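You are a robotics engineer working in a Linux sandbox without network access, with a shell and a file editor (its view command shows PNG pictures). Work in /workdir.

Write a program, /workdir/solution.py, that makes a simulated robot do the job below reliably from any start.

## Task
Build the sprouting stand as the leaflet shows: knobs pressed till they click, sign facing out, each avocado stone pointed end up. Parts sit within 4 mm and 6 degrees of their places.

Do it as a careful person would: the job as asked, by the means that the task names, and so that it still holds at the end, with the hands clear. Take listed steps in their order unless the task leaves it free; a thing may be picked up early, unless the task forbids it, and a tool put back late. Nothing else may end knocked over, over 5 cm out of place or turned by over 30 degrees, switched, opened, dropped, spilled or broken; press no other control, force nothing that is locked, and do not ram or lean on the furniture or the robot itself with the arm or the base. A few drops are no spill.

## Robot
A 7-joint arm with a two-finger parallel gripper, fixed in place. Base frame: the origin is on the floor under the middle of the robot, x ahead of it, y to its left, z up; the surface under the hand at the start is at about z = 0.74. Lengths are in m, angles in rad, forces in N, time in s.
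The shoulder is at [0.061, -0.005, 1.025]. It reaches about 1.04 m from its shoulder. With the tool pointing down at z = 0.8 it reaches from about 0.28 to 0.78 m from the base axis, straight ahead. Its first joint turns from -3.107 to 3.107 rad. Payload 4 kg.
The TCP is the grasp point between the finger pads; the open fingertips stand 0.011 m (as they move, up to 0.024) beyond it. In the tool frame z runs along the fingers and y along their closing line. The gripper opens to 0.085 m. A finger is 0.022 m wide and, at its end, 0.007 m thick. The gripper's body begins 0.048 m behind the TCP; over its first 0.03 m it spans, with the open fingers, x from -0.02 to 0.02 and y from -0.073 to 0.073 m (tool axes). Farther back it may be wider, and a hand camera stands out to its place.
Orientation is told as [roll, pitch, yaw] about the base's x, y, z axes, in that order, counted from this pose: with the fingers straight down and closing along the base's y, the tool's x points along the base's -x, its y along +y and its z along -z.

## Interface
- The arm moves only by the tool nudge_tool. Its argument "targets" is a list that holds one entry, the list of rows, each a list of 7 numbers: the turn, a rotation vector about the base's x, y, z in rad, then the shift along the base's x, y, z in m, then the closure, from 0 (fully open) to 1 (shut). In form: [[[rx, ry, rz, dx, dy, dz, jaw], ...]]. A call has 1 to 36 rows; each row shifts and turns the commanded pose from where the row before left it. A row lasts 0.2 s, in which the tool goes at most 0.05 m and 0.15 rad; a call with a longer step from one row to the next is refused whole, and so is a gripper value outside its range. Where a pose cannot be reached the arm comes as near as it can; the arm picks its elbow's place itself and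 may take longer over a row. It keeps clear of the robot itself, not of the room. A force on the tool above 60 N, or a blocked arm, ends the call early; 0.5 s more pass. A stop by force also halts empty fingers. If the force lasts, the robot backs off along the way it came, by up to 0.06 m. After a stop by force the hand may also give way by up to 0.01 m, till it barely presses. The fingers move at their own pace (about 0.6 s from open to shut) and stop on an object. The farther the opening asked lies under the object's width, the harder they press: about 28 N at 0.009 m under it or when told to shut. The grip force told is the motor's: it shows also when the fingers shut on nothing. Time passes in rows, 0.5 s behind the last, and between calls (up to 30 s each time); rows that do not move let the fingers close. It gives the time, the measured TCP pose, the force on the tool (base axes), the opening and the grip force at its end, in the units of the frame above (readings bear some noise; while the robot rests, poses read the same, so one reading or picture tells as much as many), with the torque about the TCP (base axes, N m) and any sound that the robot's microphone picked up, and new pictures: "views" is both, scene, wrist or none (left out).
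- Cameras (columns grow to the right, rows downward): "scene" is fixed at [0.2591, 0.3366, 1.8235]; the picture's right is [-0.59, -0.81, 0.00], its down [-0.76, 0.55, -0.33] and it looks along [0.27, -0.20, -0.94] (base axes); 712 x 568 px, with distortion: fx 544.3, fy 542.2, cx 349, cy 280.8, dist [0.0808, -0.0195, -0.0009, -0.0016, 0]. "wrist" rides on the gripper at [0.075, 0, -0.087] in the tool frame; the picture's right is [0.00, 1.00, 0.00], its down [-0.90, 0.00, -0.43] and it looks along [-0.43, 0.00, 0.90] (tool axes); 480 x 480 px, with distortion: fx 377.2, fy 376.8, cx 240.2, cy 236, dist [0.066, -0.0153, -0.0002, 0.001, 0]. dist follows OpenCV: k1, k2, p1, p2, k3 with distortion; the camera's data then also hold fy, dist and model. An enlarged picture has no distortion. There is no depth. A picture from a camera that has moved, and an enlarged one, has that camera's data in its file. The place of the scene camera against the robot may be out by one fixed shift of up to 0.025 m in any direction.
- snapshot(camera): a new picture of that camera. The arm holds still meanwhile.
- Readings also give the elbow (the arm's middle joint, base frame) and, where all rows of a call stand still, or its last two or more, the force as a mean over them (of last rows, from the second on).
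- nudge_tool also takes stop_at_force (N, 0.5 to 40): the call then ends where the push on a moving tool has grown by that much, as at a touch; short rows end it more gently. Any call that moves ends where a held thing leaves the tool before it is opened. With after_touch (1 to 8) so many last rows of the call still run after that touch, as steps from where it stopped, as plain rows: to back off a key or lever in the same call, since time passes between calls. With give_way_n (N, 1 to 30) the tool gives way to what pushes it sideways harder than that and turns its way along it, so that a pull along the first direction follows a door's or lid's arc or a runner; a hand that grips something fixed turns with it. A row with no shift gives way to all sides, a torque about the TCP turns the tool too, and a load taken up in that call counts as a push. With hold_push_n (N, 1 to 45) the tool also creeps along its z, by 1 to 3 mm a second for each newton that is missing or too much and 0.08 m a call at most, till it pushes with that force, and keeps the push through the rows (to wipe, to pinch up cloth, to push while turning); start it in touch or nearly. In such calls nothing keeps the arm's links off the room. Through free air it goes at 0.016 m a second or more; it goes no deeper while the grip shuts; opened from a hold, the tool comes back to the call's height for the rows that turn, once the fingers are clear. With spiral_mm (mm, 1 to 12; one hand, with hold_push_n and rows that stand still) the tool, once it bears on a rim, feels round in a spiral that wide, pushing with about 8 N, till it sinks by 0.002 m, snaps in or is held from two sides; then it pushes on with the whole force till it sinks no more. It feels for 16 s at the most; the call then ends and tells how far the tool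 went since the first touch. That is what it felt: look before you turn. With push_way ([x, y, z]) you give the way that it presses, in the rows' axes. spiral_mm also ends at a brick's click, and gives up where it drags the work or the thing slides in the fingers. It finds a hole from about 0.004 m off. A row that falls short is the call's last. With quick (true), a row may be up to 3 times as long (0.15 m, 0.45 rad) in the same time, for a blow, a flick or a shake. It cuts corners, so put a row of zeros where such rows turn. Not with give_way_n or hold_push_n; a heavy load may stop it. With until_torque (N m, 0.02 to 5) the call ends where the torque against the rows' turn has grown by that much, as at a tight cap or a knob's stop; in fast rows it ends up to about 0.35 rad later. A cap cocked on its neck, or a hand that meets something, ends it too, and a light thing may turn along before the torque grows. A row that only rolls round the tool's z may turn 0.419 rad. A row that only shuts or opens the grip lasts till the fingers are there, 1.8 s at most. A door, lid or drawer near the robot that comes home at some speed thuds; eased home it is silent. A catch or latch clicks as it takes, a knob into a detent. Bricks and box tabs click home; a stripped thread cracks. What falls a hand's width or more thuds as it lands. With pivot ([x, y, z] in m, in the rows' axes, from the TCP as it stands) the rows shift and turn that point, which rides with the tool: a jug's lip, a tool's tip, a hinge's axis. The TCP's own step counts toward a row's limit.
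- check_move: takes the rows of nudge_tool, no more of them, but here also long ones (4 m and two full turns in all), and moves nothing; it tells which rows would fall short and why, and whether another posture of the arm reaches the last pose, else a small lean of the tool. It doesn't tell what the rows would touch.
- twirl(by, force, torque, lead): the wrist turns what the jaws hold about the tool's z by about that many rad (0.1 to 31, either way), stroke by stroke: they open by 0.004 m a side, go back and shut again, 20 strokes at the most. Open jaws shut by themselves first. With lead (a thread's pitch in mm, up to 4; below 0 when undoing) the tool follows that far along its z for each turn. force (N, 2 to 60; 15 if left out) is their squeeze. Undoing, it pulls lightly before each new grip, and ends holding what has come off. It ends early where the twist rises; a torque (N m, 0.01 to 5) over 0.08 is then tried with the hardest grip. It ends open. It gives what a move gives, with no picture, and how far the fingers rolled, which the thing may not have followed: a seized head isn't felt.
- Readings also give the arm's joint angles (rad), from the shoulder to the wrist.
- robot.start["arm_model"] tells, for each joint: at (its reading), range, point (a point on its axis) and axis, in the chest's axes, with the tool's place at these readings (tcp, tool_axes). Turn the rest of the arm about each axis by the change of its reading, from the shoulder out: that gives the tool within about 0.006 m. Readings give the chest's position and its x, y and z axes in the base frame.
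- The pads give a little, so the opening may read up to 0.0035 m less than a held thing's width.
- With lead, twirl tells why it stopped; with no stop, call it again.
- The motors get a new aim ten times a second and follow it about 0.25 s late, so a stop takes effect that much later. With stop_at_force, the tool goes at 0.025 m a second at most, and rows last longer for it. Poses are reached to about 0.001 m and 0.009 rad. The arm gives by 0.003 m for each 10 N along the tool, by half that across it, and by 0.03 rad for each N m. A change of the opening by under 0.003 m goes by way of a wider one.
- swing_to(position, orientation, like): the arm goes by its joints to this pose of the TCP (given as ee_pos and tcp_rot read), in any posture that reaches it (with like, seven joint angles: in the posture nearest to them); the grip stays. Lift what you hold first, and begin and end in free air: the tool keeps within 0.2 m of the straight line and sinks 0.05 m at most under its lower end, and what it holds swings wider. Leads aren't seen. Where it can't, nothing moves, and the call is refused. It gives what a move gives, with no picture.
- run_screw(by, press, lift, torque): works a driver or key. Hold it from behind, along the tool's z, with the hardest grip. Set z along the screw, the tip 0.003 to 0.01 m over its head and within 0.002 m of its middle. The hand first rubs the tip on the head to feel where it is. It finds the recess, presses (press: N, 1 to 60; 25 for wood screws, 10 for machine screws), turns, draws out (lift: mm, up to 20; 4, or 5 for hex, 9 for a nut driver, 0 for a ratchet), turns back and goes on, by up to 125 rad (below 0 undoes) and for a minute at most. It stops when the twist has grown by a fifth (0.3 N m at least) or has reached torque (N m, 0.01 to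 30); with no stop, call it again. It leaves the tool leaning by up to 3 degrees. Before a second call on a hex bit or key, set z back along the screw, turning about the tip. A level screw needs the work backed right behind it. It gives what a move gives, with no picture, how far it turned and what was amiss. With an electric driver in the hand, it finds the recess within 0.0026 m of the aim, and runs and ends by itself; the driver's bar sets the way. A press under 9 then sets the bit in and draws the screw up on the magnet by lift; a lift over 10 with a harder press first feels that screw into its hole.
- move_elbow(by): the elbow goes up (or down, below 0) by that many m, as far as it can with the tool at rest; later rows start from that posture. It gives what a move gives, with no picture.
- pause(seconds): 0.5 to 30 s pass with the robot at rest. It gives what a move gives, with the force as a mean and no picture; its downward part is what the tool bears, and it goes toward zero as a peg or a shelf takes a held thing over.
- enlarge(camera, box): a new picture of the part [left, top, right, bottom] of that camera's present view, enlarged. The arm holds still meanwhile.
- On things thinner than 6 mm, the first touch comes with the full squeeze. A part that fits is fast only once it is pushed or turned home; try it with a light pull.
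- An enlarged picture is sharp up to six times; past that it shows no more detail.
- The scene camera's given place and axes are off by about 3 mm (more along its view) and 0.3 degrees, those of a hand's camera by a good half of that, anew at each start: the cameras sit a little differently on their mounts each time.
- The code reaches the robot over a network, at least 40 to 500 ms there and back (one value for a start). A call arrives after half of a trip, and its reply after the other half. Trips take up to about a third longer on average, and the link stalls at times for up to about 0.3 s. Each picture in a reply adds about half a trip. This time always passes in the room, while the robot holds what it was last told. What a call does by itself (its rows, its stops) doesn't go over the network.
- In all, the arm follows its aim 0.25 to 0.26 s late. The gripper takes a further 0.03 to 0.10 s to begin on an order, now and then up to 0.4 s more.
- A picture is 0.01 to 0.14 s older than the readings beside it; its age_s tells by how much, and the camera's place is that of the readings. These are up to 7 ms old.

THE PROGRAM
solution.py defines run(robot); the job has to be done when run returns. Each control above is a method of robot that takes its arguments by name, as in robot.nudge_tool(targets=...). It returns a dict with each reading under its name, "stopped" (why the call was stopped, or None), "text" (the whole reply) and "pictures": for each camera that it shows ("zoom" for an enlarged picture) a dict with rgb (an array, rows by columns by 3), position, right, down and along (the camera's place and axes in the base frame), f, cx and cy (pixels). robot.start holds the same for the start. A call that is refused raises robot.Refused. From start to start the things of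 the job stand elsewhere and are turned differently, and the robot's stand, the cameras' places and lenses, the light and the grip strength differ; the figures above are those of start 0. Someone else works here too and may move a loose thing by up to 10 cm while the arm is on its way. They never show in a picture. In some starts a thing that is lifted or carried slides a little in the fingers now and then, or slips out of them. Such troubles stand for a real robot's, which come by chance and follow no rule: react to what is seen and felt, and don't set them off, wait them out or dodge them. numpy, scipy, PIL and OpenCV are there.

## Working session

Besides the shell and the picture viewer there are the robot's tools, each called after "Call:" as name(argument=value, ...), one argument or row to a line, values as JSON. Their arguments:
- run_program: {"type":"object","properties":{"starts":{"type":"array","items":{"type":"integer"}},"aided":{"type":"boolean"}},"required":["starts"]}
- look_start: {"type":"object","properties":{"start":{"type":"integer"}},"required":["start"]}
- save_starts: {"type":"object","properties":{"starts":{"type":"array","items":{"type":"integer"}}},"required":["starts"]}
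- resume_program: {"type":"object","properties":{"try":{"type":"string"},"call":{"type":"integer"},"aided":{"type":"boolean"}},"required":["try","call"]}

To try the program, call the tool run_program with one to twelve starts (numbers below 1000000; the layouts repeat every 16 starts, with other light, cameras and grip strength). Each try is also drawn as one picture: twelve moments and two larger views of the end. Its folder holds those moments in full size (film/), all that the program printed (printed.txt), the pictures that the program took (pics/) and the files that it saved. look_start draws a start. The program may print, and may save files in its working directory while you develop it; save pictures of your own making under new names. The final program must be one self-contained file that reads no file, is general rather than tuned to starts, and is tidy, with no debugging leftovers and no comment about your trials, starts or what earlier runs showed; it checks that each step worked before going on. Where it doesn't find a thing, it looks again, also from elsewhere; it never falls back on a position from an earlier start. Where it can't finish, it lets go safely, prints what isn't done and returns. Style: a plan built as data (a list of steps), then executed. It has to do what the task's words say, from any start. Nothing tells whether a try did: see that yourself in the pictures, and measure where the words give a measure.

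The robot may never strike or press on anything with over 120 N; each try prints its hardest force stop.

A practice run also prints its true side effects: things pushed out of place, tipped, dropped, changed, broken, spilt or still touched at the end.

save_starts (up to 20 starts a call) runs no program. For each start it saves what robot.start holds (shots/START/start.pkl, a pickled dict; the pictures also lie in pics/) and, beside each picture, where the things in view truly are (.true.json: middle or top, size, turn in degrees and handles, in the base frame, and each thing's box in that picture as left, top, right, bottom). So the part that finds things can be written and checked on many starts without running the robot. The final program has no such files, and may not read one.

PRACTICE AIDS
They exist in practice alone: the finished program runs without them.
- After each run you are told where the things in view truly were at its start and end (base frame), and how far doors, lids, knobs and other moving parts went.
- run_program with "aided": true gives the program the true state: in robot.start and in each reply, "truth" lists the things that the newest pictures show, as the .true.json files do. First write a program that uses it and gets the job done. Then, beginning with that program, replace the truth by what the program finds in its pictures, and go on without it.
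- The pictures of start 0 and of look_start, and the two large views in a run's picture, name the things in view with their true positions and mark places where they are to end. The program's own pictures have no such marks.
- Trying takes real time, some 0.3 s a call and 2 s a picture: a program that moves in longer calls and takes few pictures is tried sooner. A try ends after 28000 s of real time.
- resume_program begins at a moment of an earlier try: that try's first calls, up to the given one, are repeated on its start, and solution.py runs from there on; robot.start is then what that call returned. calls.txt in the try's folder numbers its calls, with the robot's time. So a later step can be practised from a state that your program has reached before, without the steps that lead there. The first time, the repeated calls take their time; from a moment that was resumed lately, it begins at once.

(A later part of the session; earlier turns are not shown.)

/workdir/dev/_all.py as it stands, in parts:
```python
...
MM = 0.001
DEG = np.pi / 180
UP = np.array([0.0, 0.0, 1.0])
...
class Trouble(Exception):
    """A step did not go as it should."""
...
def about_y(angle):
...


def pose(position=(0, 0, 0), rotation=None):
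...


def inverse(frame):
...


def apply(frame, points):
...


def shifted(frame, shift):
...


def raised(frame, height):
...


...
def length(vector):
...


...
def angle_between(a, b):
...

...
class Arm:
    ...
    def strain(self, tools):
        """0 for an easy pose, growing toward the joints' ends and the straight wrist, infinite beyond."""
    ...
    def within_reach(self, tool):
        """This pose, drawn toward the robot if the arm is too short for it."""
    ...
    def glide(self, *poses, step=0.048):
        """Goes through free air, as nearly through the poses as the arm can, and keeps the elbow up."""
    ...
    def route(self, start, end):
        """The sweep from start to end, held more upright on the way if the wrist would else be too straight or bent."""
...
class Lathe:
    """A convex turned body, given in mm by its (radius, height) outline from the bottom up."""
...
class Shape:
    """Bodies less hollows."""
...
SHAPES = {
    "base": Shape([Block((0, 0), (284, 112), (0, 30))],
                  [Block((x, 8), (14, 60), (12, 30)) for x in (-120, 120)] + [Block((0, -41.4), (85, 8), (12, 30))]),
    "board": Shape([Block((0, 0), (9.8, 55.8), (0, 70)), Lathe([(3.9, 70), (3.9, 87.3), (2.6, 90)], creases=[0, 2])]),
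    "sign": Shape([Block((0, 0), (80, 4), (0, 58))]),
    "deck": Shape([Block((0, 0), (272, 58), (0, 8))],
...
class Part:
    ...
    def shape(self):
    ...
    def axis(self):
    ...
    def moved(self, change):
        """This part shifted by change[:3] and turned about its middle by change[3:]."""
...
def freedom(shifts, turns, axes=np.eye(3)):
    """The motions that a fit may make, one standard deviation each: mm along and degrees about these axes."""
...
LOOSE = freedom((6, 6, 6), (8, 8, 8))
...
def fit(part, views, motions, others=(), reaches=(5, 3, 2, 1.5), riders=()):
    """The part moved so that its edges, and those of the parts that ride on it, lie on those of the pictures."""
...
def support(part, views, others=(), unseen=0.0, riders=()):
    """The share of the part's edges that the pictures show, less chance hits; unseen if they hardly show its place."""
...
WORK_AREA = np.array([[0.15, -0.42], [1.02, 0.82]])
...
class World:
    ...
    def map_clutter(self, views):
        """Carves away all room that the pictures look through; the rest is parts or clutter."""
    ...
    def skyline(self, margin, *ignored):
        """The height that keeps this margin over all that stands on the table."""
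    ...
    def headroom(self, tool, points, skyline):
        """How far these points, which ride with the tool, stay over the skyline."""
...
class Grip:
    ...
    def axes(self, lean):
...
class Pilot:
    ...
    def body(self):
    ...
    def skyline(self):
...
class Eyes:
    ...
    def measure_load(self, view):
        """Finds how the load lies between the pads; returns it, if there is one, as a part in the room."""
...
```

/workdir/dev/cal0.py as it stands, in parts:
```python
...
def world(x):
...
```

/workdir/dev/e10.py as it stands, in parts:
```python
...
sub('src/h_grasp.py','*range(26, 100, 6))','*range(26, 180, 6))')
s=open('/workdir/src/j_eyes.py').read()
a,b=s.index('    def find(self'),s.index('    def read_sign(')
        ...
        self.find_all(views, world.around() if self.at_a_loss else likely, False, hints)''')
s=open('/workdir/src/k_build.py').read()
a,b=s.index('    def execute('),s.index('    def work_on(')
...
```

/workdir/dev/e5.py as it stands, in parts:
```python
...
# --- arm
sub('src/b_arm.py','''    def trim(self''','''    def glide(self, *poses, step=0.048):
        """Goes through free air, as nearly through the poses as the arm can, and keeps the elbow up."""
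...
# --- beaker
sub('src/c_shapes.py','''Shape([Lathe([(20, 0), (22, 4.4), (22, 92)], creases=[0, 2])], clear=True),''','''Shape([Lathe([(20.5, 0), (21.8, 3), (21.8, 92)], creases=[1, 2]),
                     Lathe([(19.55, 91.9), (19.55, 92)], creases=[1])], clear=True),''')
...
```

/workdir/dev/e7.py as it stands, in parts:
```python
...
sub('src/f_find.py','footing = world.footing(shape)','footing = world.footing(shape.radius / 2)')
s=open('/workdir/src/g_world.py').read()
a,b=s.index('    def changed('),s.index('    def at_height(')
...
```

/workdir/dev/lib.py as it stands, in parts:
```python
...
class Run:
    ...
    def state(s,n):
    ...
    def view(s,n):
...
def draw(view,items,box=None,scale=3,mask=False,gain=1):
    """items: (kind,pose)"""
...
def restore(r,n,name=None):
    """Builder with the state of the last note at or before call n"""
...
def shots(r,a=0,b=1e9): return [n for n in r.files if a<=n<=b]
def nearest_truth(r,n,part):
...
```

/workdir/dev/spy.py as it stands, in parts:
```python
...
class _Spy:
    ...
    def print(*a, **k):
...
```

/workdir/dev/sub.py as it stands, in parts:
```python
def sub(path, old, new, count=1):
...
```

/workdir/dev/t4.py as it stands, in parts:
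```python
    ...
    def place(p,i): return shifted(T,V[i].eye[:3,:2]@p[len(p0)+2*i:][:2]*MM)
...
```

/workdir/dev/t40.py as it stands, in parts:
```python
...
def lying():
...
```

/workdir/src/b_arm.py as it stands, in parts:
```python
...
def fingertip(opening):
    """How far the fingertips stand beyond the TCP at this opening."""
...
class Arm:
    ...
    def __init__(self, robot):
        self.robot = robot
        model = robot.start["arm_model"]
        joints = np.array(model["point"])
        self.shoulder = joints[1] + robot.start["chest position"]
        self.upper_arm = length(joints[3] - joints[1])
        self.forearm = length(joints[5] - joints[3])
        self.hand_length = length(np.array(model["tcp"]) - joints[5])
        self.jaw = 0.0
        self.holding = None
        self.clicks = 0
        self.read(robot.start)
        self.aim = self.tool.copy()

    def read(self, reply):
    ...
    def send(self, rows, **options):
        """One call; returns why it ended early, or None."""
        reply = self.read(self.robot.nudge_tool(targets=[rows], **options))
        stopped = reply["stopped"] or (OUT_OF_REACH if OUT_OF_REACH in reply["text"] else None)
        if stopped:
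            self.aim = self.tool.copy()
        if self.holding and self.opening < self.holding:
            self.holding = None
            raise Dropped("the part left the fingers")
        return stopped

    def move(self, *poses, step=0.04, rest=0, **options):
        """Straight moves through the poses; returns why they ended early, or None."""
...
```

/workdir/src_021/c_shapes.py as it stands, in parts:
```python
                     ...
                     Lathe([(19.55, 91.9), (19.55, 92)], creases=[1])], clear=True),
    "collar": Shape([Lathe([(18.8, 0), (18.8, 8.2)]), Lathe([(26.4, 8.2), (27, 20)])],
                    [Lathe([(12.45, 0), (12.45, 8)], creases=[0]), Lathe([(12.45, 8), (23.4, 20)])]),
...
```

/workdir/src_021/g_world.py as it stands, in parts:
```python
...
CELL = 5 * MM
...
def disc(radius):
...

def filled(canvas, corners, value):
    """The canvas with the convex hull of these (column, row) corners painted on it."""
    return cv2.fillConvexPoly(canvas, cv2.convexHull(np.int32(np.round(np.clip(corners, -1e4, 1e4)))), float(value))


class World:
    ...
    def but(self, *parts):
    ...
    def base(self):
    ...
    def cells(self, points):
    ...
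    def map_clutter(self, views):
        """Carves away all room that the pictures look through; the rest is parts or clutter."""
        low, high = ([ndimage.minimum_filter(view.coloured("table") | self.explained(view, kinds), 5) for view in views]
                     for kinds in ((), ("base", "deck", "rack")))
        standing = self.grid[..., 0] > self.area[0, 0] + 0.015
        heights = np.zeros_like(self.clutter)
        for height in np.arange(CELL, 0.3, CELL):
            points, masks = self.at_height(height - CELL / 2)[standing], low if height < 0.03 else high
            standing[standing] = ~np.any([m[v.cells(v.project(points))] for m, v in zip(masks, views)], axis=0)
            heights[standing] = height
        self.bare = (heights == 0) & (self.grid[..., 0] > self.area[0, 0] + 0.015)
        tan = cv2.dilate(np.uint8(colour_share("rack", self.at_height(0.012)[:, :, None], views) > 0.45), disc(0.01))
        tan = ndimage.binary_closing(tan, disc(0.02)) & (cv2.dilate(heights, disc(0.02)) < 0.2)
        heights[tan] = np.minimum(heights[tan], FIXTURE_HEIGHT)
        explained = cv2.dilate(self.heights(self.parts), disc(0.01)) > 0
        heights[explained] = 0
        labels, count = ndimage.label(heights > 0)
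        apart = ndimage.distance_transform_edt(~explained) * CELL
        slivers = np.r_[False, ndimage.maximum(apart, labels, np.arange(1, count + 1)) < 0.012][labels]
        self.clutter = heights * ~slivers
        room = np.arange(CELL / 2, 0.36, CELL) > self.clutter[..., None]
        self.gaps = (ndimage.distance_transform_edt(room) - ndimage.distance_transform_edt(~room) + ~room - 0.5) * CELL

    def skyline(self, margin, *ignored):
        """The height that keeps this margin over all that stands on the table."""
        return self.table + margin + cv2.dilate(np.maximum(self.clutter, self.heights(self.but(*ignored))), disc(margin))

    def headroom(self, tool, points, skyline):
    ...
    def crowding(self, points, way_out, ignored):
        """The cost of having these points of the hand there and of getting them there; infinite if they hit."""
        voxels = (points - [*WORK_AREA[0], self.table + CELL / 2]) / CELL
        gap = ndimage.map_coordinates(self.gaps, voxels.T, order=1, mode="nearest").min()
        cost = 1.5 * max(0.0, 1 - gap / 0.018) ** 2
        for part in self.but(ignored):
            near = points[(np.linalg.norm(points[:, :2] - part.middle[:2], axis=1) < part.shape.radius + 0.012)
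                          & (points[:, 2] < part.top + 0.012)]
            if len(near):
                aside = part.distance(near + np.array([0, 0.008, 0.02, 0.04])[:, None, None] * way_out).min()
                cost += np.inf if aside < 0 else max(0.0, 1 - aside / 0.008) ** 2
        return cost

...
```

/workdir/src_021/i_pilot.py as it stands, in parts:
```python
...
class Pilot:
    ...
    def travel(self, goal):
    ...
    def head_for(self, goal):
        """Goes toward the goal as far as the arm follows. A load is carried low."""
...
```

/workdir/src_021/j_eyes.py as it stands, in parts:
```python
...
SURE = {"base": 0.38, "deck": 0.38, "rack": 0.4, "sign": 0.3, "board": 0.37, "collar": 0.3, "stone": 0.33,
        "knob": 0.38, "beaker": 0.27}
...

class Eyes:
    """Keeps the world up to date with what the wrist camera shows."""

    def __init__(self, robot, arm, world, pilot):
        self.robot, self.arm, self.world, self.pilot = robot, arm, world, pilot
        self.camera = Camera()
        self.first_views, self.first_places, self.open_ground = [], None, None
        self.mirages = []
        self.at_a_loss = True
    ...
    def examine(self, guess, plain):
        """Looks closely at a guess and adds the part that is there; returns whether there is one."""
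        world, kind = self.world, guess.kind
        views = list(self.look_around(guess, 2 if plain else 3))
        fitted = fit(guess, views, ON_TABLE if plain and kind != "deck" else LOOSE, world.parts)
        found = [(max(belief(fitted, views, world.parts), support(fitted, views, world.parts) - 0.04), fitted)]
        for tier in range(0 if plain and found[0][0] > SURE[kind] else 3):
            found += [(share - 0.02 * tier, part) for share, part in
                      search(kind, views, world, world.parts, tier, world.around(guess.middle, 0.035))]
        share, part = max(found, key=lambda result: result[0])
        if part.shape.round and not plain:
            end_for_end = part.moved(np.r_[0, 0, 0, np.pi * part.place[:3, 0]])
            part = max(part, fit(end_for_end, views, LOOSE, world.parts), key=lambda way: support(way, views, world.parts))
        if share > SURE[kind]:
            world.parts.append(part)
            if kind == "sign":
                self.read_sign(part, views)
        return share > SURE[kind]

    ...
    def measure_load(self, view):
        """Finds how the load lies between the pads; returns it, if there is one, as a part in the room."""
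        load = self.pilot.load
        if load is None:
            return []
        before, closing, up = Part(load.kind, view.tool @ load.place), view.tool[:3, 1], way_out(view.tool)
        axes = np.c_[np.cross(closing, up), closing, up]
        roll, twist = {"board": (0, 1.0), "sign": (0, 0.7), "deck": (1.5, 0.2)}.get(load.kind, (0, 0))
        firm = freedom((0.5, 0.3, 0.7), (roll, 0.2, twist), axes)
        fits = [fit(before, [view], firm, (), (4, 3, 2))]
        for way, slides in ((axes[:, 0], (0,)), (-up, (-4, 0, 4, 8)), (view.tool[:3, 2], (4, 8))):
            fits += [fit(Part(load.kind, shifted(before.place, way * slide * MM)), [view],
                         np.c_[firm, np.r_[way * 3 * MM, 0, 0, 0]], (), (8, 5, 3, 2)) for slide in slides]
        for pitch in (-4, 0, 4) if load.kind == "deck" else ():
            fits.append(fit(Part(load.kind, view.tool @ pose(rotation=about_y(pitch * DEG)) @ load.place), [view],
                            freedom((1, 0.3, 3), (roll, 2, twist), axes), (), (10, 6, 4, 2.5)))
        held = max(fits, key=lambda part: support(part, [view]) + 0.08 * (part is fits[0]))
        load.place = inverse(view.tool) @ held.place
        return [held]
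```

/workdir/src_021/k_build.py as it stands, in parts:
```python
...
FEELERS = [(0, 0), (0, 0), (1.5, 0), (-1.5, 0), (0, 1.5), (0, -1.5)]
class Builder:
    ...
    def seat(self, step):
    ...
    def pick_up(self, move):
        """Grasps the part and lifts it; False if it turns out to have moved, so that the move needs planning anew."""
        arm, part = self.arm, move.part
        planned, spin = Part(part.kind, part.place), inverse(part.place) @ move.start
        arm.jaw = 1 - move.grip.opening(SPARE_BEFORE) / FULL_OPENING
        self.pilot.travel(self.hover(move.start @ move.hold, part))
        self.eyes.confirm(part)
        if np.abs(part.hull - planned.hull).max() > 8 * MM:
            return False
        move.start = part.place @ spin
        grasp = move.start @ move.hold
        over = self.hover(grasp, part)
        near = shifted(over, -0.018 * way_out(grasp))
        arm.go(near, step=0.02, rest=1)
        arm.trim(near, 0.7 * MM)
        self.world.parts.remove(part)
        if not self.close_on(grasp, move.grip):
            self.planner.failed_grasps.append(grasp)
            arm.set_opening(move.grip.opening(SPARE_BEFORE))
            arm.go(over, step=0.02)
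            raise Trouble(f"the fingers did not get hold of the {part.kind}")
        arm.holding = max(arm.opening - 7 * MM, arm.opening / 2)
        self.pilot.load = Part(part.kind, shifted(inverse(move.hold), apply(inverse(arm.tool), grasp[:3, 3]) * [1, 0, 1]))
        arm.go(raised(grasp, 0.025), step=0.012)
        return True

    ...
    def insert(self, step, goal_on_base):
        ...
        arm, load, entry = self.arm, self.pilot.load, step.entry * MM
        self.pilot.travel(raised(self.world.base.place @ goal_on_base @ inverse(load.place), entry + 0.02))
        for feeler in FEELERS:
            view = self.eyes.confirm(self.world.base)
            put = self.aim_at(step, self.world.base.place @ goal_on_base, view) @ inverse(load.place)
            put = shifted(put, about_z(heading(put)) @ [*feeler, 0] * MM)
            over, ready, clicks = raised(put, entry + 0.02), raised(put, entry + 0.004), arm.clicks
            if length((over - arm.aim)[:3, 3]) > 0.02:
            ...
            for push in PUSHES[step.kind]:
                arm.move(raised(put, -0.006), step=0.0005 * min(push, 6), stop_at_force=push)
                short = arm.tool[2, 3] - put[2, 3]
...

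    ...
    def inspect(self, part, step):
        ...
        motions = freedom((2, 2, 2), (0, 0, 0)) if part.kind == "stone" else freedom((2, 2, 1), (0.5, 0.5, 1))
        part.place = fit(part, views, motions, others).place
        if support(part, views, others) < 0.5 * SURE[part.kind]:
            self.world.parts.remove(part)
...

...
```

View /workdir/dev/o.png

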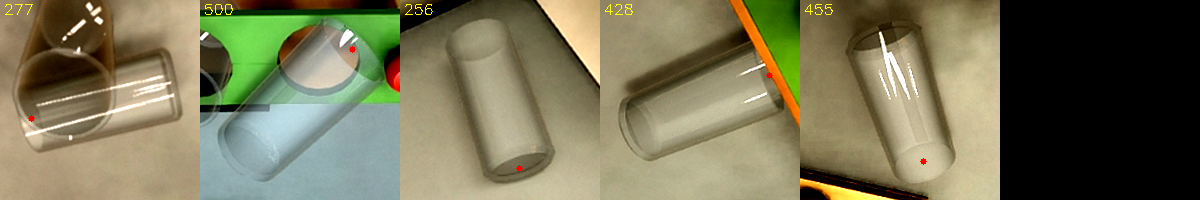

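```bash
cd /workdir/dev && export OMP_NUM_THREADS=1 OPENBLAS_NUM_THREADS=1 && cat > t41.py <<'EOF'
from t40 import *
C=list(lying())
for f in (4.5,5,5.5,6,6.5,7,8):
    SHAPES['foot']=Shape([Lathe([(20.5,0),(21.8,3)]),Lathe([(19.55,f),(19.55,f+.1)],creases=[1])],clear=True); o=f'{f} '
    for tag,p,V,O in C:
        res=[max(support(Part('foot',shifted(q.place,q.axis*d*MM)),V,O) for d in np.arange(-4,4.1,.5)) for q in (p,p.moved(np.r_[0,0,0,np.pi*p.place[:3,0]]))]
        o+=f' {res[0]:.2f}/{res[1]:.2f}'
    print(o)
EOF
timeout 250 python -u t41.py; cat > t42.py <<'EOF'
from lib import *
def carries(pats):
  for pat in pats:
    for d in sorted(glob.glob('/workdir/runs/'+pat+'/log.pkl')):
        r=Run(d.split('/')[-2]); ins=[x for x in r.notes if x[0]=='insert']
        if not ins: continue
        first=[x for x in r.notes if x[0]=='work_on'][0]; b0=restore(r,first[1],'work_on'); b0.world.map_clutter([r.view(n) for n in shots(r,0,first[1])[:16]])
        for name,k,st,txt in ins:
            b=restore(r,k,'insert'); b.world.clutter,b.world.gaps=b0.world.clutter,b0.world.gaps
            m=shots(r,k+1)
            if m: yield r.d[-2:]+':%d '%k+st['load'][0],b,r.state(m[0])[0]
if __name__=='__main__':
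  for tag,b,goal in carries(['022*','021_start60','019_start5[46]']):
    a,w,P=b.arm,b.world,b.pilot; body,sky=P.body(),P.skyline(); path=[a.aim,*a.route(a.aim,goal)]
    needs=np.array([t[2,3]-w.headroom(t,body,sky) for t in path])-a.aim[2,3]+.025
    if needs.max()>.2: print(tag,(a.aim[:2,3]*100).round(),(needs*100).round().astype(int).tolist())
EOF
timeout 300 python -u t42.py | tr -d ','
```

```text
4.5  0.24/0.19 0.21/0.18 0.22/0.26 0.25/0.25 0.26/0.17
5  0.28/0.17 0.24/0.18 0.22/0.27 0.29/0.23 0.26/0.17
5.5  0.28/0.15 0.29/0.18 0.22/0.28 0.31/0.21 0.26/0.17
6  0.26/0.17 0.28/0.17 0.21/0.27 0.31/0.20 0.25/0.19
6.5  0.24/0.18 0.26/0.16 0.18/0.26 0.26/0.18 0.26/0.18
7  0.24/0.18 0.25/0.17 0.19/0.23 0.22/0.19 0.22/0.18
8  0.19/0.15 0.18/0.15 0.22/0.19 0.21/0.22 0.20/0.18
57:130 deck [70. 18.] [25 3 3 8 12 12 11 11 11 11 11 11]
57:431 collar [ 87. -12.] [2 30 31 32 32 32 19 19 5 10 13 14 14 14 15]
58:317 collar [83. -5.] [2 31 31 31 31 31 31 31 31 27 24 4 5 16 12 14 14 14 14 14 14 14 14 14 14 14 14 14 14 14 14 14 14 15]
59:125 deck [67. 28.] [25 2 2 2 11 11 11 11 11 11 11 11 11 11 11 11 11 11]
59:225 beaker [87. -9.] [2 2 2 2 3 9 16 24 28 28 27 20 10 3 2 2 2 2]
61:127 deck [70. 12.] [30 26 30 30 30 30 30 30 30 11 11 11 11 11 11 11 11 11 11]
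61:316 collar [ 77. -19.] [2 8 19 26 30 15 9 4 13 14 14 16]
60:138 deck [69. 30.] [26 1 11 11 11 11 11 11 11 11 11]
60:300 collar [86. -7.] [14 31 32 32 32 32 32 19 3 3 6 12 13 14 15]
54:122 deck [68. 16.] [26 2 3 3 11 11 11 12 12 11 11 11 11 11 11]
54:238 beaker [ 76. -20.] [2 4 4 20 21 2 2 2 2 2 2 5 11 14 14 14 14 14 13]
54:288 collar [ 75. -11.] [2 19 21 31 31 30 27 23 16 2 2 2 2 4 10 13 13 14 14 15]
56:142 deck [71. 20.] [32 31 31 32 32 32 32 32 32 31 31 31 31 31 31 31 31 31 31 18 9 10 9 12 12 12 12 12 12]
56:301 collar [76. -8.] [2 2 2 4 20 21 25 21 21 20 15 10 15 16 16 16 15]
56:344 stone [48. 49.] [19 20 19 14 15 15 15 15 15]
```

```bash
cd /workdir/dev && export OMP_NUM_THREADS=1 OPENBLAS_NUM_THREADS=1 && grep -E "^\[(24[0-9]|251)\]" ../runs/022_start58/out.txt | cut -c1-170;  grep -E "^\[(1[4-9].|20.)\]" ../runs/022_start61/out.txt | grep -v "support [^k]" | cut -c1-150 | head -40; rm -f o.png; cat > t43.py <<'EOF'
from lib import *
ims=[]
for pat,n,kind in (('022_start58',246,0),('022_start58',251,'collar'),('019_start56',306,0),('022_start61',157,'knob')):
    r=Run(pat); b=restore(r,n,'inspect' if kind else 'measure_load'); v=r.view(n)
    p=b.world.parts[-1] if kind else Part(b.pilot.load.kind,v.tool@b.pilot.load.place)
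    ims.append(np.vstack([cv2.resize(draw(v,[(p.kind,p.place)],None,2.2),(350,350)),cv2.resize(draw(v,[],(0,0,480,480),1),(350,350))]))
cv2.imwrite('o.png',np.hstack(ims))
EOF
timeout 200 python -u t43.py
```

```text
[243] insert middle collar [  0.   8. 114.]
[246]   load collar(550.0,234.5,895.0 y-90.2 t0.7) shift [-2.4  0.2 -3.1] turn [-0.   0.4  0. ] support 0.25
[246]    support base(542.3,237.7,754.5 y-90.1 t0.0) 0.39
[246]   relocate base(542.8,237.2,754.5 y-90.2 t0.0) [v246] [collar(550.0,234.5,895.0 y-90.2 t0.7)] -> True base(542.3,237.7,754.5 y-90.1 t0.0) 0.4s
[246]   aim_at middle collar [550.3 237.6 853.5] v246 -> [549.6 239.4 853.5]  0.0s
[251]    support collar(549.4,240.9,862.2 y-89.8 t0.5) 0.13
[251] middle collar: the collar is not in its seat
[251] free_hand 
[141]    support knob(602.5,-146.0,750.3 y-0.0 t0.0) 0.46
[141]   relocate knob(603.0,-145.5,750.3 y-0.0 t0.0) [v141] [] -> True knob(602.5,-146.0,750.3 y-0.0 t0.0) 0.1s
[147] insert left knob [-120.    8.   90.]
[151]   relocate base(479.3,119.3,755.1 y-33.1 t0.0) [v151] [knob(383.3,191.4,872.8 y-93.2 t0.2)] -> True base(478.9,119.7,755.1 y-33.0 t0.0) 0.8s
[151]   aim_at left knob [382.5 191.8 830.1] v151 -> [381.1 191.9 830.1]  0.0s
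[157]    support knob(381.7,192.6,840.3 y-93.2 t0.6) 0.11
[157] left knob: the knob is not in its seat
[157] free_hand 
[159] survey [board(382.5,191.8,797.1 y-33.0 t0.0) board(382.5,191.8,806.1 y-33.0 t0.0) board(382.5,191.8,815.1 y-33.0 t0.0)..]
[185] review [v165 v167 v169..]
[185]   relocate base(478.9,119.7,755.1 y-33.0 t0.0) [v165 v167 v169..] -> True base(480.0,119.4,755.1 y-33.0 t0.0) 1.3s
[185]    support knob(477.1,-154.5,750.3 y0.0 t0.0) 0.51
[185] find_all [v165 v167 v169..] # False [board(382.5,191.8,797.1 y-33.0 t0.0) board(382.5,191.8,806.1 y-33.0 t0.0) board(382.5,191.8,815.1 y-33.0 t0
[185]    support knob(383.8,190.9,841.7 y-33.0 t0.7) 0.59
[185]    support knob(383.9,190.8,842.0 y-33.0 t0.8) 0.59
[185]    support knob(383.8,190.8,842.1 y-33.0 t0.6) 0.57
[185]    support knob(584.2,60.2,842.0 y-33.0 t3.6) 0.13
[185]    support knob(584.8,61.5,850.0 y-33.0 t3.8) 0.11
[185]    support knob(584.9,60.4,852.4 y-33.0 t2.7) 0.17
[185]    search knob 0  0.8s
[185] examine knob(383.9,190.8,842.0 y-33.0 t0.8) False
[193]    support knob(384.0,190.7,839.6 y-33.0 t0.5) 0.70
[193]    support knob(384.0,190.7,839.6 y-33.0 t0.5) 0.70
[193]    search knob 0  0.0s
[193]    search knob 1 0.30@385,191,839t91 1.5s
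[193]    search knob 2 0.71@384,191,840t1 2.0s
[193]    support knob(384.0,190.7,839.6 y-33.0 t0.5) 0.70
[193]    support knob(384.1,190.7,838.4 y-32.9 t172.4) 0.34
[193] work_on left knob
[193] press knob(384.0,190.7,839.6 y-33.0 t0.5)
[202]    support knob(384.1,190.8,840.1 y-33.0 t0.5) 0.44
[202]   inspect knob(384.0,190.7,839.6 y-33.0 t0.5) left knob -> None knob(384.1,190.8,840.1 y-33.0 t0.5) 0.1s
[202] work_on right knob
[202] pick_up Move(0.5 knob(477.1,-154.5,750.3 y0.0 t0.0) w22 lean0)
[207]    support knob(477.1,-154.6,750.3 y0.0 t0.0) 0.50
[207]   relocate knob(477.1,-154.5,750.3 y0.0 t0.0) [v207] [] -> True knob(477.1,-154.6,750.3 y0.0 t0.0) 0.1s
```

View /workdir/dev/o.png

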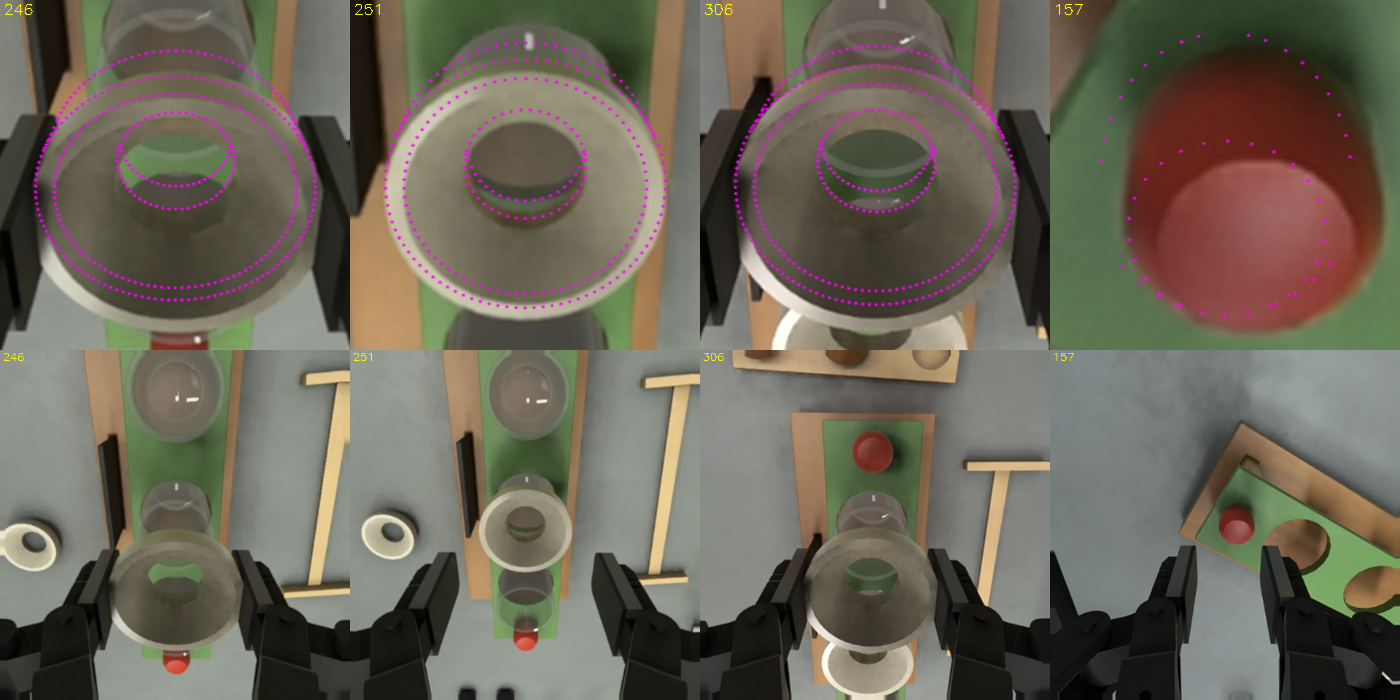

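```bash
cd /workdir/dev && export OMP_NUM_THREADS=1 OPENBLAS_NUM_THREADS=1 && cat > t44.py <<'EOF'
# true pose of the load against the nominal one, and what measure_load makes of it
from lib import *
def loads(pats):
  for pat in pats:
    for d in sorted(glob.glob('/workdir/runs/'+pat+'/log.pkl')):
        r=Run(d.split('/')[-2]); prev=None
        for name,k,st,txt in r.notes:
            if name=='measure_load' and prev in('insert',) and st['load']:
                b=restore(r,k,'measure_load'); v=r.view(k); p=Part(b.pilot.load.kind,v.tool@b.pilot.load.place); t=nearest_truth(r,k,p)
                if t and length(p.middle-t['centre'])<.03: yield r.d[-10:-8]+r.d[-2:]+':%d'%k,b,v,p,t
                r.cache.clear()
            if name!='relocate': prev=name
if __name__=='__main__':
  n=0
  for tag,b,v,p,t in loads(['014*','015*','019_start5[46]','02[12]*']):
    n+=1; R=v.tool[:3,:3].T; true=R@(t['centre']-p.middle)*1e3; h=b.eyes.measure_load(v)[0]; err=R@(h.middle-t['centre'])*1e3
    if length(true)>3 or t['tilt']>3 or length(err)>3: print(tag,p.kind,'true',true.round(1),'tilt',t['tilt'],'err',err.round(1),'tilt %.0f'%(angle_between(h.axis,UP)/DEG),'s %.2f'%support(h,[v]),'lean %.0f'%(np.arctan2(v.tool[2,0],-v.tool[2,2])/DEG))
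  print(n)
EOF
timeout 550 python -u t44.py
```

```text
1429:434 stone true [ 1.  -0.2  0.6] tilt 4 err [-1.2  0.2  0.2] tilt 1 s 0.60 lean 1
1429:483 stone true [ 0.1 -0.2 -0.5] tilt 4 err [-0.6  0.7  0.5] tilt 0 s 0.55 lean -0
1432:148 board true [-0.8 -0.4  7. ] tilt 0 err [ 1.   0.9 -0.2] tilt 1 s 0.52 lean -15
1536:160 sign true [ 0.3 -0.4  8.3] tilt 3 err [ 0.1 -0.  -2.3] tilt 0 s 0.51 lean -5
1539:556 stone true [ 1.9 -0.5 -3. ] tilt 0 err [0.4 0.6 0.6] tilt 0 s 0.66 lean 32
1540:128 knob true [-3.  -0.8 -1.4] tilt 1 err [2.6 1.4 0.8] tilt 0 s 0.53 lean 0
1541:57 board true [-0.1 -0.5 -0.5] tilt 0 err [0.2 0.6 8.5] tilt 1 s 0.43 lean -10
1543:58 board true [ 1.1  0.  -0.6] tilt 1 err [-1.9  0.   2.7] tilt 0 s 0.50 lean 5
1543:415 stone true [ 1.3 -0.5 -0.9] tilt 4 err [-1.1  0.5  0. ] tilt 0 s 0.53 lean -1
1543:442 stone true [ 1.3  0.5 -1.3] tilt 4 err [-1.2 -0.5  0.7] tilt 0 s 0.64 lean 0
1543:512 stone true [ 3.  -0.5 -2.7] tilt 1 err [-0.9  0.6  0.1] tilt 0 s 0.72 lean 26
1956:306 collar true [-1.3  0.1 -6.1] tilt 2 err [ 1.5 -0.   6.1] tilt 0 s 0.17 lean 5
1956:485 stone true [0.4 0.  2.2] tilt 7 err [-0.4  0.3 -1.6] tilt 0 s 0.38 lean -0
2159:63 board true [-0.6  0.3  5.7] tilt 0 err [-0.8 -0.4  1.9] tilt 0 s 0.49 lean 5
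2159:81 board true [-1.2  0.1  5.8] tilt 0 err [ 0.6 -0.2 -0.8] tilt 0 s 0.53 lean 15
2159:132 deck true [-0.3  0.5  0.6] tilt 4 err [ 0.4 -0.7 -0.4] tilt 3 s 0.63 lean -0
2257:66 board true [0.2 0.1 3.4] tilt 0 err [-0.3 -0.1 -0.2] tilt 0 s 0.60 lean -10
2257:133 deck true [-0.  -0.2  6.3] tilt 0 err [-0.1  0.2 -0.3] tilt 0 s 0.72 lean -0
2258:83 board true [-1.1  0.1  4.8] tilt 0 err [-0.4  0.3  1. ] tilt 0 s 0.49 lean 15
2258:246 collar true [ 0.2  0.2 -8.1] tilt 0 err [-2.6  0.   5. ] tilt 1 s 0.25 lean 0
2258:400 stone true [ 2.1 -0.2 -2.2] tilt 1 err [-0.7  0.5  1.7] tilt 0 s 0.62 lean 26
2259:276 beaker true [ 5.7  0.8 16.8] tilt 169 err [-5.4 -1.  -8.4] tilt 0 s 0.16 lean 56
2259:368 beaker true [10.4  0.6 13.9] tilt 169 err [-10.2  -0.2 -13.5] tilt 0 s 0.06 lean 56
2259:475 beaker true [-2.4  0.6  0.8] tilt 4 err [ 2.5 -0.7 -1.5] tilt 0 s 0.23 lean -38
271
```

```bash
cd /workdir/dev && export OMP_NUM_THREADS=1 OPENBLAS_NUM_THREADS=1 && cat > ed.py <<'EOF'
from sub import sub
# 1 foot
sub('src/c_shapes.py','''    "collar": Shape(''','''    "beaker's foot": Shape([Lathe([(20.5, 0), (21.8, 3)]), Lathe([(19.55, 5.6), (19.55, 5.8)], creases=[1])], clear=True),
    "collar": Shape(''')
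sub('src/j_eyes.py','''        if part.shape.round and not plain:
            end_for_end = part.moved(np.r_[0, 0, 0, np.pi * part.place[:3, 0]])
            part = max(part, fit(end_for_end, views, LOOSE, world.parts), key=lambda way: support(way, views, world.parts))
''','''        if part.shape.round and not plain:
            part = right_way_round(part, views, world.parts)
''')
sub('src/j_eyes.py','''class Eyes:''','''def right_way_round(part, views, others):
    """A round part, or the same turned end for end. A beaker's ends differ only by the rings of its foot."""
    def evidence(way):
        if part.kind != "beaker":
            return support(way, views, others)
        return max(support(Part("beaker's foot", shifted(way.place, way.axis * shift * MM)), views, others)
                   for shift in np.arange(-4, 4.5, 0.5))

    return max(part, fit(part.moved(np.r_[0, 0, 0, np.pi * part.place[:3, 0]]), views, LOOSE, others), key=evidence)


class Eyes:''')
# 4 load
s=open('/workdir/src/j_eyes.py').read()
a=s.index('        fits = [fit(before, [view], firm')
s=s[:a]+'''        fits = [fit(before, [view], firm, (), (4, 3, 2))]

        def merit(part):
            return support(part, [view]) + 0.08 * (part is fits[0])

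        for way, slides in ((axes[:, 0], (0,)), (up, (-4, 0, 4)), (view.tool[:3, 2], (-12, -8, -4, 4, 8, 12))):
            fits += [fit(Part(load.kind, shifted(before.place, way * slide * MM)), [view],
                         np.c_[firm, np.r_[way * 3 * MM, 0, 0, 0]], (), (8, 5, 3, 2)) for slide in slides]
        doubtful = max(map(merit, fits)) < SURE[load.kind] + 0.08
        pads = pose([0, 0, fingertip(self.arm.opening) - 0.008])
        for pitch in (-4, 0, 4) if load.kind == "deck" else range(-15, 16, 5) if doubtful else ():
            pivoted = view.tool @ pads @ pose(rotation=about_y(pitch * DEG)) @ inverse(pads) @ load.place
            fits.append(fit(Part(load.kind, pivoted), [view], freedom((1, 0.3, 3), (roll, 2, twist), axes), (), (10, 6, 4, 2.5)))
        held = max(fits, key=merit)
        held = held if merit(held) > 0.85 * SURE[load.kind] else before
        load.place = inverse(view.tool) @ held.place
        return [held]
'''
open('/workdir/src/j_eyes.py','w').write(s)
# 3 opening, 6 deeper
sub('src/k_build.py','''        self.pilot.travel(raised(self.world.base.place @ goal_on_base @ inverse(load.place), entry + 0.02))
        for feeler in FEELERS:
''','''        self.pilot.travel(raised(self.world.base.place @ goal_on_base @ inverse(load.place), entry + 0.02))
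        for feeler in FEELERS:
            if abs(arm.opening - arm.holding) > 2.2 * MM:
                raise Trouble("it has worked loose in the fingers")
''')
sub('src/k_build.py','arm.holding = max(arm.opening - 7 * MM, arm.opening / 2)','arm.holding = arm.opening')
sub('src/b_arm.py','if self.holding and self.opening < self.holding:','if self.holding and self.opening < max(self.holding - 7 * MM, self.holding / 2):')
sub('src/b_arm.py','        self.holding = None\n        self.clicks','        self.holding = None  # the opening at which the fingers took hold of something\n        self.clicks')
sub('src/k_build.py','arm.move(raised(put, -0.006), step=0.0005','arm.move(raised(put, -0.012), step=0.0005')
# 5 inspect
sub('src/k_build.py','''        part.place = fit(part, views, motions, others).place
        if support(part''','''        fits = [fit(part, views, motions, others)]
        if support(fits[0], views, others) < 0.7 * SURE[part.kind]:
            to_seat = Part(step.kind, self.seat(step)).middle - part.middle
            fits += [fit(Part(part.kind, shifted(part.place, to_seat + np.array([x, y, 0]) * MM)), views, motions, others)
                     for x, y in FEELERS[1:]]
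        part.place = max(fits, key=lambda fitted: support(fitted, views, others)).place
        if support(part''')
# 2 low path
sub('src/g_world.py','''    def skyline(self, margin, *ignored):
        """The height that keeps this margin over all that stands on the table."""
        return self.table + margin + cv2.dilate(np.maximum(self.clutter, self.heights(self.but(*ignored))), disc(margin))
''','''    def skyline(self, margin, tallest=np.inf):
        """The height that keeps this margin over the parts, and over all clutter that is no taller than this."""
        heights = np.maximum(self.clutter * (self.clutter <= tallest), self.heights(self.parts))
        return self.table + margin + cv2.dilate(heights, disc(margin))

    def gap(self, points):
        """How far these points are from the clutter."""
        voxels = (points - [*WORK_AREA[0], self.table + CELL / 2]) / CELL
        return ndimage.map_coordinates(self.gaps, voxels.T, order=1, mode="nearest").min()
''')
sub('src/g_world.py','''        voxels = (points - [*WORK_AREA[0], self.table + CELL / 2]) / CELL
        gap = ndimage.map_coordinates(self.gaps, voxels.T, order=1, mode="nearest").min()
        cost = 1.5 * max(0.0, 1 - gap / 0.018) ** 2
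''','''        cost = 1.5 * max(0.0, 1 - self.gap(points) / 0.018) ** 2
''')
EOF
python ed.py; sed -n '/^class Pilot/,$p' ../src/i_pilot.py | head -30; grep -n "skyline(" ../src/*.py
```

```text
class Pilot:
    """Takes the hand and its load, a part whose place is in the tool's frame, over all that is on the table."""

    def __init__(self, arm, world):
        self.arm, self.world = arm, world
        self.load = None

    def body(self):
        points = [hand_points(round(self.arm.opening, 3))[::3], HAND_CORNERS]
        if self.load:
            points += [self.load.hull, apply(self.load.place, self.load.shape.skin)]
        return np.vstack(points)

    def skyline(self):
        return self.world.skyline(0.02 if self.load else 0.035)

    def travel(self, goal):
        for _ in range(3):
            self.head_for(goal)
            if np.abs(apply(self.arm.tool, HAND_CORNERS) - apply(goal, HAND_CORNERS)).max() < 0.025:
                return
        raise Trouble("the arm did not get there")

    def head_for(self, goal):
        """Goes toward the goal as far as the arm follows. A load is carried low."""
        arm, body, skyline = self.arm, self.body(), self.skyline()
        path = [arm.aim, *arm.route(arm.aim, goal)]
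        levels = np.array([tool[2, 3] for tool in path])
        needs = levels - [self.world.headroom(tool, body, skyline) for tool in path]
        least = np.r_[levels[0], np.full(len(path) - 2, levels.min()), levels[-1]] if self.load else levels
../src/g_world.py:117:    def skyline(self, margin, tallest=np.inf):
../src/i_pilot.py:18:    def skyline(self):
../src/i_pilot.py:19:        return self.world.skyline(0.02 if self.load else 0.035)
../src/i_pilot.py:30:        arm, body, skyline = self.arm, self.body(), self.skyline()
../src/j_eyes.py:91:        options, body, skyline = [], self.pilot.body(), self.pilot.skyline()
```

```bash
cd /workdir/dev && export OMP_NUM_THREADS=1 OPENBLAS_NUM_THREADS=1 && cat > ed.py <<'EOF'
from sub import sub
sub('src/g_world.py','''    def gap(self, points):
        """How far these points are from the clutter."""
        voxels = (points - [*WORK_AREA[0], self.table + CELL / 2]) / CELL
        return ndimage.map_coordinates(self.gaps, voxels.T, order=1, mode="nearest").min()

''','')
sub('src/g_world.py','''        cost = 1.5 * max(0.0, 1 - self.gap(points) / 0.018) ** 2
''','''        voxels = (points - [*WORK_AREA[0], self.table + CELL / 2]) / CELL
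        gap = ndimage.map_coordinates(self.gaps, voxels.T, order=1, mode="nearest").min()
        cost = 1.5 * max(0.0, 1 - gap / 0.018) ** 2
''')
sub('src/g_world.py','''        self.gaps = (ndimage.distance_transform_edt(room) - ndimage.distance_transform_edt(~room) + ~room - 0.5) * CELL
''','''        self.gaps = leeway(room)
''')
sub('src/g_world.py','''def filled(canvas''','''def leeway(room):
    """For each cell, how far it is from the nearest one that is taken; below 0 in those."""
    return (ndimage.distance_transform_edt(room) - ndimage.distance_transform_edt(~room) + ~room - 0.5) * CELL


def filled(canvas''')
s=open('/workdir/src/i_pilot.py').read()
a=s.index('    def head_for(')
s=s[:a]+'''    def head_for(self, goal):
        """Goes toward the goal as far as the arm follows."""
        arm, path, step = self.arm, self.course(goal), 0.035 if self.load else 0.048
        if path[0][2, 3] > arm.aim[2, 3] + 0.005:
            arm.glide(path[0], step=step)
        if path[-1][2, 3] > goal[2, 3] + 0.005:
            arm.glide(*path[1:], step=step)
            arm.glide(goal, step=0.025)
        else:
            arm.glide(*path[1:-1], goal, step=step)

    def course(self, goal):
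        """Poses from over here to over the goal. A load is drawn back and taken round tall things, if it can be."""
        arm, world, body = self.arm, self.world, self.body()
        room = leeway(world.clutter <= TALL)
        for back in (0, 0.06, 0.12, 0.2) if self.load else ():
            via = shifted(arm.aim, [-back, 0, 0])
            path = [arm.aim, *(arm.route(arm.aim, via) if back else ()), *arm.route(via, goal)]
            gaps = np.array([room[world.cells(apply(tool, body))].min() for tool in path])
            gone = np.array([length((tool - arm.aim)[:2, 3]) for tool in path])
            if (gaps > np.minimum(0.028, gaps[0] + 0.3 * gone - CELL)).all() and (not back or arm.strain(via) < np.inf):
                return self.clearing(path, world.skyline(LOAD_MARGIN, TALL))
        return self.clearing([arm.aim, *arm.route(arm.aim, goal)], self.skyline())

    def clearing(self, path, skyline):
        """The path, raised where it has to be to clear the skyline. A load is carried low."""
        levels, body = np.array([tool[2, 3] for tool in path]), self.body()
        needs = levels - [self.world.headroom(tool, body, skyline) for tool in path]
        least = np.r_[levels[0], np.full(len(path) - 2, levels.min()), levels[-1]] if self.load else levels
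        least = np.maximum(least, ndimage.maximum_filter1d(needs, 3))
        least = np.minimum(np.maximum.accumulate(least), np.maximum.accumulate(least[::-1])[::-1])
        order = np.arange(len(path))
        heights = (least - 0.035 * np.abs(order[:, None] - order)).max(axis=1)
        return [self.arm.within_reach(raised(tool, rise)) for tool, rise in zip(path, heights - levels)]
'''
s=s.replace('class Pilot:','HAND_MARGIN, LOAD_MARGIN, TALL = 0.035, 0.02, 0.1\n\n\nclass Pilot:').replace('skyline(0.02 if self.load else 0.035)','skyline(LOAD_MARGIN if self.load else HAND_MARGIN)')
open('/workdir/src/i_pilot.py','w').write(s)
EOF
python ed.py; cat > t45.py <<'EOF'
from t42 import *
for tag,b,goal in carries(['022*','021_start60','019_start5[46]','015_start3[5-9]']):
    a,w,P=b.arm,b.world,b.pilot; body=P.body(); old=P.clearing([a.aim,*a.route(a.aim,goal)],P.skyline()); new=P.course(goal)
    def top(p): return round((max(t[2,3] for t in p)-a.aim[2,3]+.025)*100)
    def gap(t): return ndimage.map_coordinates(w.gaps,((apply(t,body)-[*WORK_AREA[0],w.table+CELL/2])/CELL).T,order=1,mode='nearest').min()
    if max(top(old),top(new))>19 or len(old)!=len(new): print(f'{tag} {top(old)}>{top(new)} n{len(new)-len(old)} g{gap(a.aim)*1e3:.0f}/{min(map(gap,new))*1e3:.0f}',end=' | ')
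EOF
timeout 500 python -u t45.py
```

```text
57:130 deck 25>12 n0 g13/13 | 57:431 collar 32>32 n0 g27/20 | 57:542 stone 16>16 n1 g44/27 | 58:223 beaker 17>13 n2 g17/17 | 58:317 collar 31>31 n0 g30/24 | 58:396 stone 18>19 n1 g42/20 | 59:125 deck 25>11 n0 g18/18 | 59:225 beaker 28>28 n0 g38/26 | 59:272 beaker 18>18 n2 g32/32 | 59:363 beaker 18>18 n2 g37/37 | 61:127 deck 30>11 n2 g-2/-2 | 61:262 beaker 17>13 n1 g23/23 | 61:316 collar 30>30 n0 g42/27 | 60:138 deck 26>11 n0 g14/14 | 60:300 collar 32>32 n0 g18/20 | 54:122 deck 26>12 n0 g13/13 | 54:214 beaker 13>13 n2 g44/44 | 54:238 beaker 21>21 n0 g21/25 | 54:288 collar 31>31 n0 g24/32 | 56:142 deck 32>12 n4 g-6/-6 | 56:301 collar 25>25 n0 g22/21 | 56:344 stone 20>20 n0 g3/26 | 56:393 stone 20>20 n0 g-0/22 | 35:62 board 31>31 n0 g75/20 | 35:83 board 31>8 n6 g68/64 | 35:102 sign 18>5 n4 g77/49 | 35:129 deck 24>11 n0 g10/10 | 35:205 beaker 19>13 n3 g28/28 | 35:331 stone 31>31 n0 g55/28 | 35:355 stone 31>31 n0 g0/32 | 36:177 deck 30>11 n2 g3/3 | 37:112 deck 26>12 n0 g5/5 | 37:221 collar 27>27 n0 g28/27 | 39:155 deck 30>12 n4 g-1/-1 | 39:312 beaker 13>11 n2 g30/30 | 39:362 beaker 32>13 n3 g27/27 | 
```

```bash
cd /workdir/dev && export OMP_NUM_THREADS=1 OPENBLAS_NUM_THREADS=1 && timeout 570 python -u t44.py | grep -v "^1[45].*stone"; cat > t46.py <<'EOF'
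from t40 import *
for tag,p,V,O in lying(): print(tag,[round(right_way_round(q,V,O).axis@p.axis) for q in (p,fit(p.moved(np.r_[0,0,0,np.pi*p.place[:3,0]]),V,LOOSE,O))])
EOF
timeout 100 python -u t46.py
```

```text
1432:148 board true [-0.8 -0.4  7. ] tilt 0 err [ 1.   0.9 -0.2] tilt 1 s 0.52 lean -15
1536:160 sign true [ 0.3 -0.4  8.3] tilt 3 err [ 0.1 -0.  -2.3] tilt 0 s 0.51 lean -5
1540:128 knob true [-3.  -0.8 -1.4] tilt 1 err [2.6 1.4 0.8] tilt 0 s 0.53 lean 0
1543:58 board true [ 1.1  0.  -0.6] tilt 1 err [-1.9  0.   2.7] tilt 0 s 0.50 lean 5
1956:306 collar true [-1.3  0.1 -6.1] tilt 2 err [ 0.8  0.1 -0.4] tilt 1 s 0.57 lean 5
1956:485 stone true [0.4 0.  2.2] tilt 7 err [-0.4  0.3 -1.6] tilt 0 s 0.38 lean -0
2159:63 board true [-0.6  0.3  5.7] tilt 0 err [-0.6 -0.4  1.7] tilt 0 s 0.48 lean 5
2159:81 board true [-1.2  0.1  5.8] tilt 0 err [ 0.6 -0.2 -0.8] tilt 0 s 0.53 lean 15
2159:132 deck true [-0.3  0.5  0.6] tilt 4 err [ 0.4 -0.7 -0.4] tilt 3 s 0.63 lean -0
2257:66 board true [0.2 0.1 3.4] tilt 0 err [-0.3 -0.1 -0.2] tilt 0 s 0.60 lean -10
2257:133 deck true [-0.  -0.2  6.3] tilt 0 err [-0.1  0.2 -0.3] tilt 0 s 0.72 lean -0
2258:83 board true [-1.1  0.1  4.8] tilt 0 err [-0.4  0.3  1. ] tilt 0 s 0.49 lean 15
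2258:246 collar true [ 0.2  0.2 -8.1] tilt 0 err [-0.   0.1 -0.1] tilt 0 s 0.63 lean 0
2258:400 stone true [ 2.1 -0.2 -2.2] tilt 1 err [-0.7  0.5  1.7] tilt 0 s 0.62 lean 26
2259:276 beaker true [ 5.7  0.8 16.8] tilt 169 err [ -5.7  -0.8 -16.8] tilt 0 s 0.01 lean 56
2259:368 beaker true [10.4  0.6 13.9] tilt 169 err [-10.4  -0.6 -13.9] tilt 0 s 0.03 lean 56
2259:475 beaker true [-2.4  0.6  0.8] tilt 4 err [ 1.3 -0.9  0.2] tilt 5 s 0.34 lean -38
271
018_start50:275 [1, 1]
018_start51:498 [1, 1]
022_start59:254 [-1, -1]
022_start59:426 [1, 1]
022_start59:453 [1, 1]
```

```bash
cd /workdir; ls; cat dev/mk.sh; wc -l src/*.py; dev/mk.sh; python -c "import ast;ast.parse(open('solution.py').read())"; ls runs | tail -8
```

```text
__pycache__
dev
pics
runs
shots
solution.py
src
src_015
src_021
start0
tools_dump.py
#!/bin/bash
cd /workdir
if [ "$1" = final ]; then cat src/*.py > solution.py; else cat src/*.py dev/trace.py "$@" dev/spy.py > solution.py; fi
python -m py_compile solution.py && wc -l solution.py
  105 src/a_base.py
  171 src/b_arm.py
  155 src/c_shapes.py
  135 src/d_view.py
  165 src/e_fit.py
  154 src/f_find.py
  164 src/g_world.py
  233 src/h_grasp.py
   64 src/i_pilot.py
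  316 src/j_eyes.py
  278 src/k_build.py
 1940 total
2032 solution.py
021_start57
021_start58
021_start59
021_start60
022_start57
022_start58
022_start59
022_start61
```

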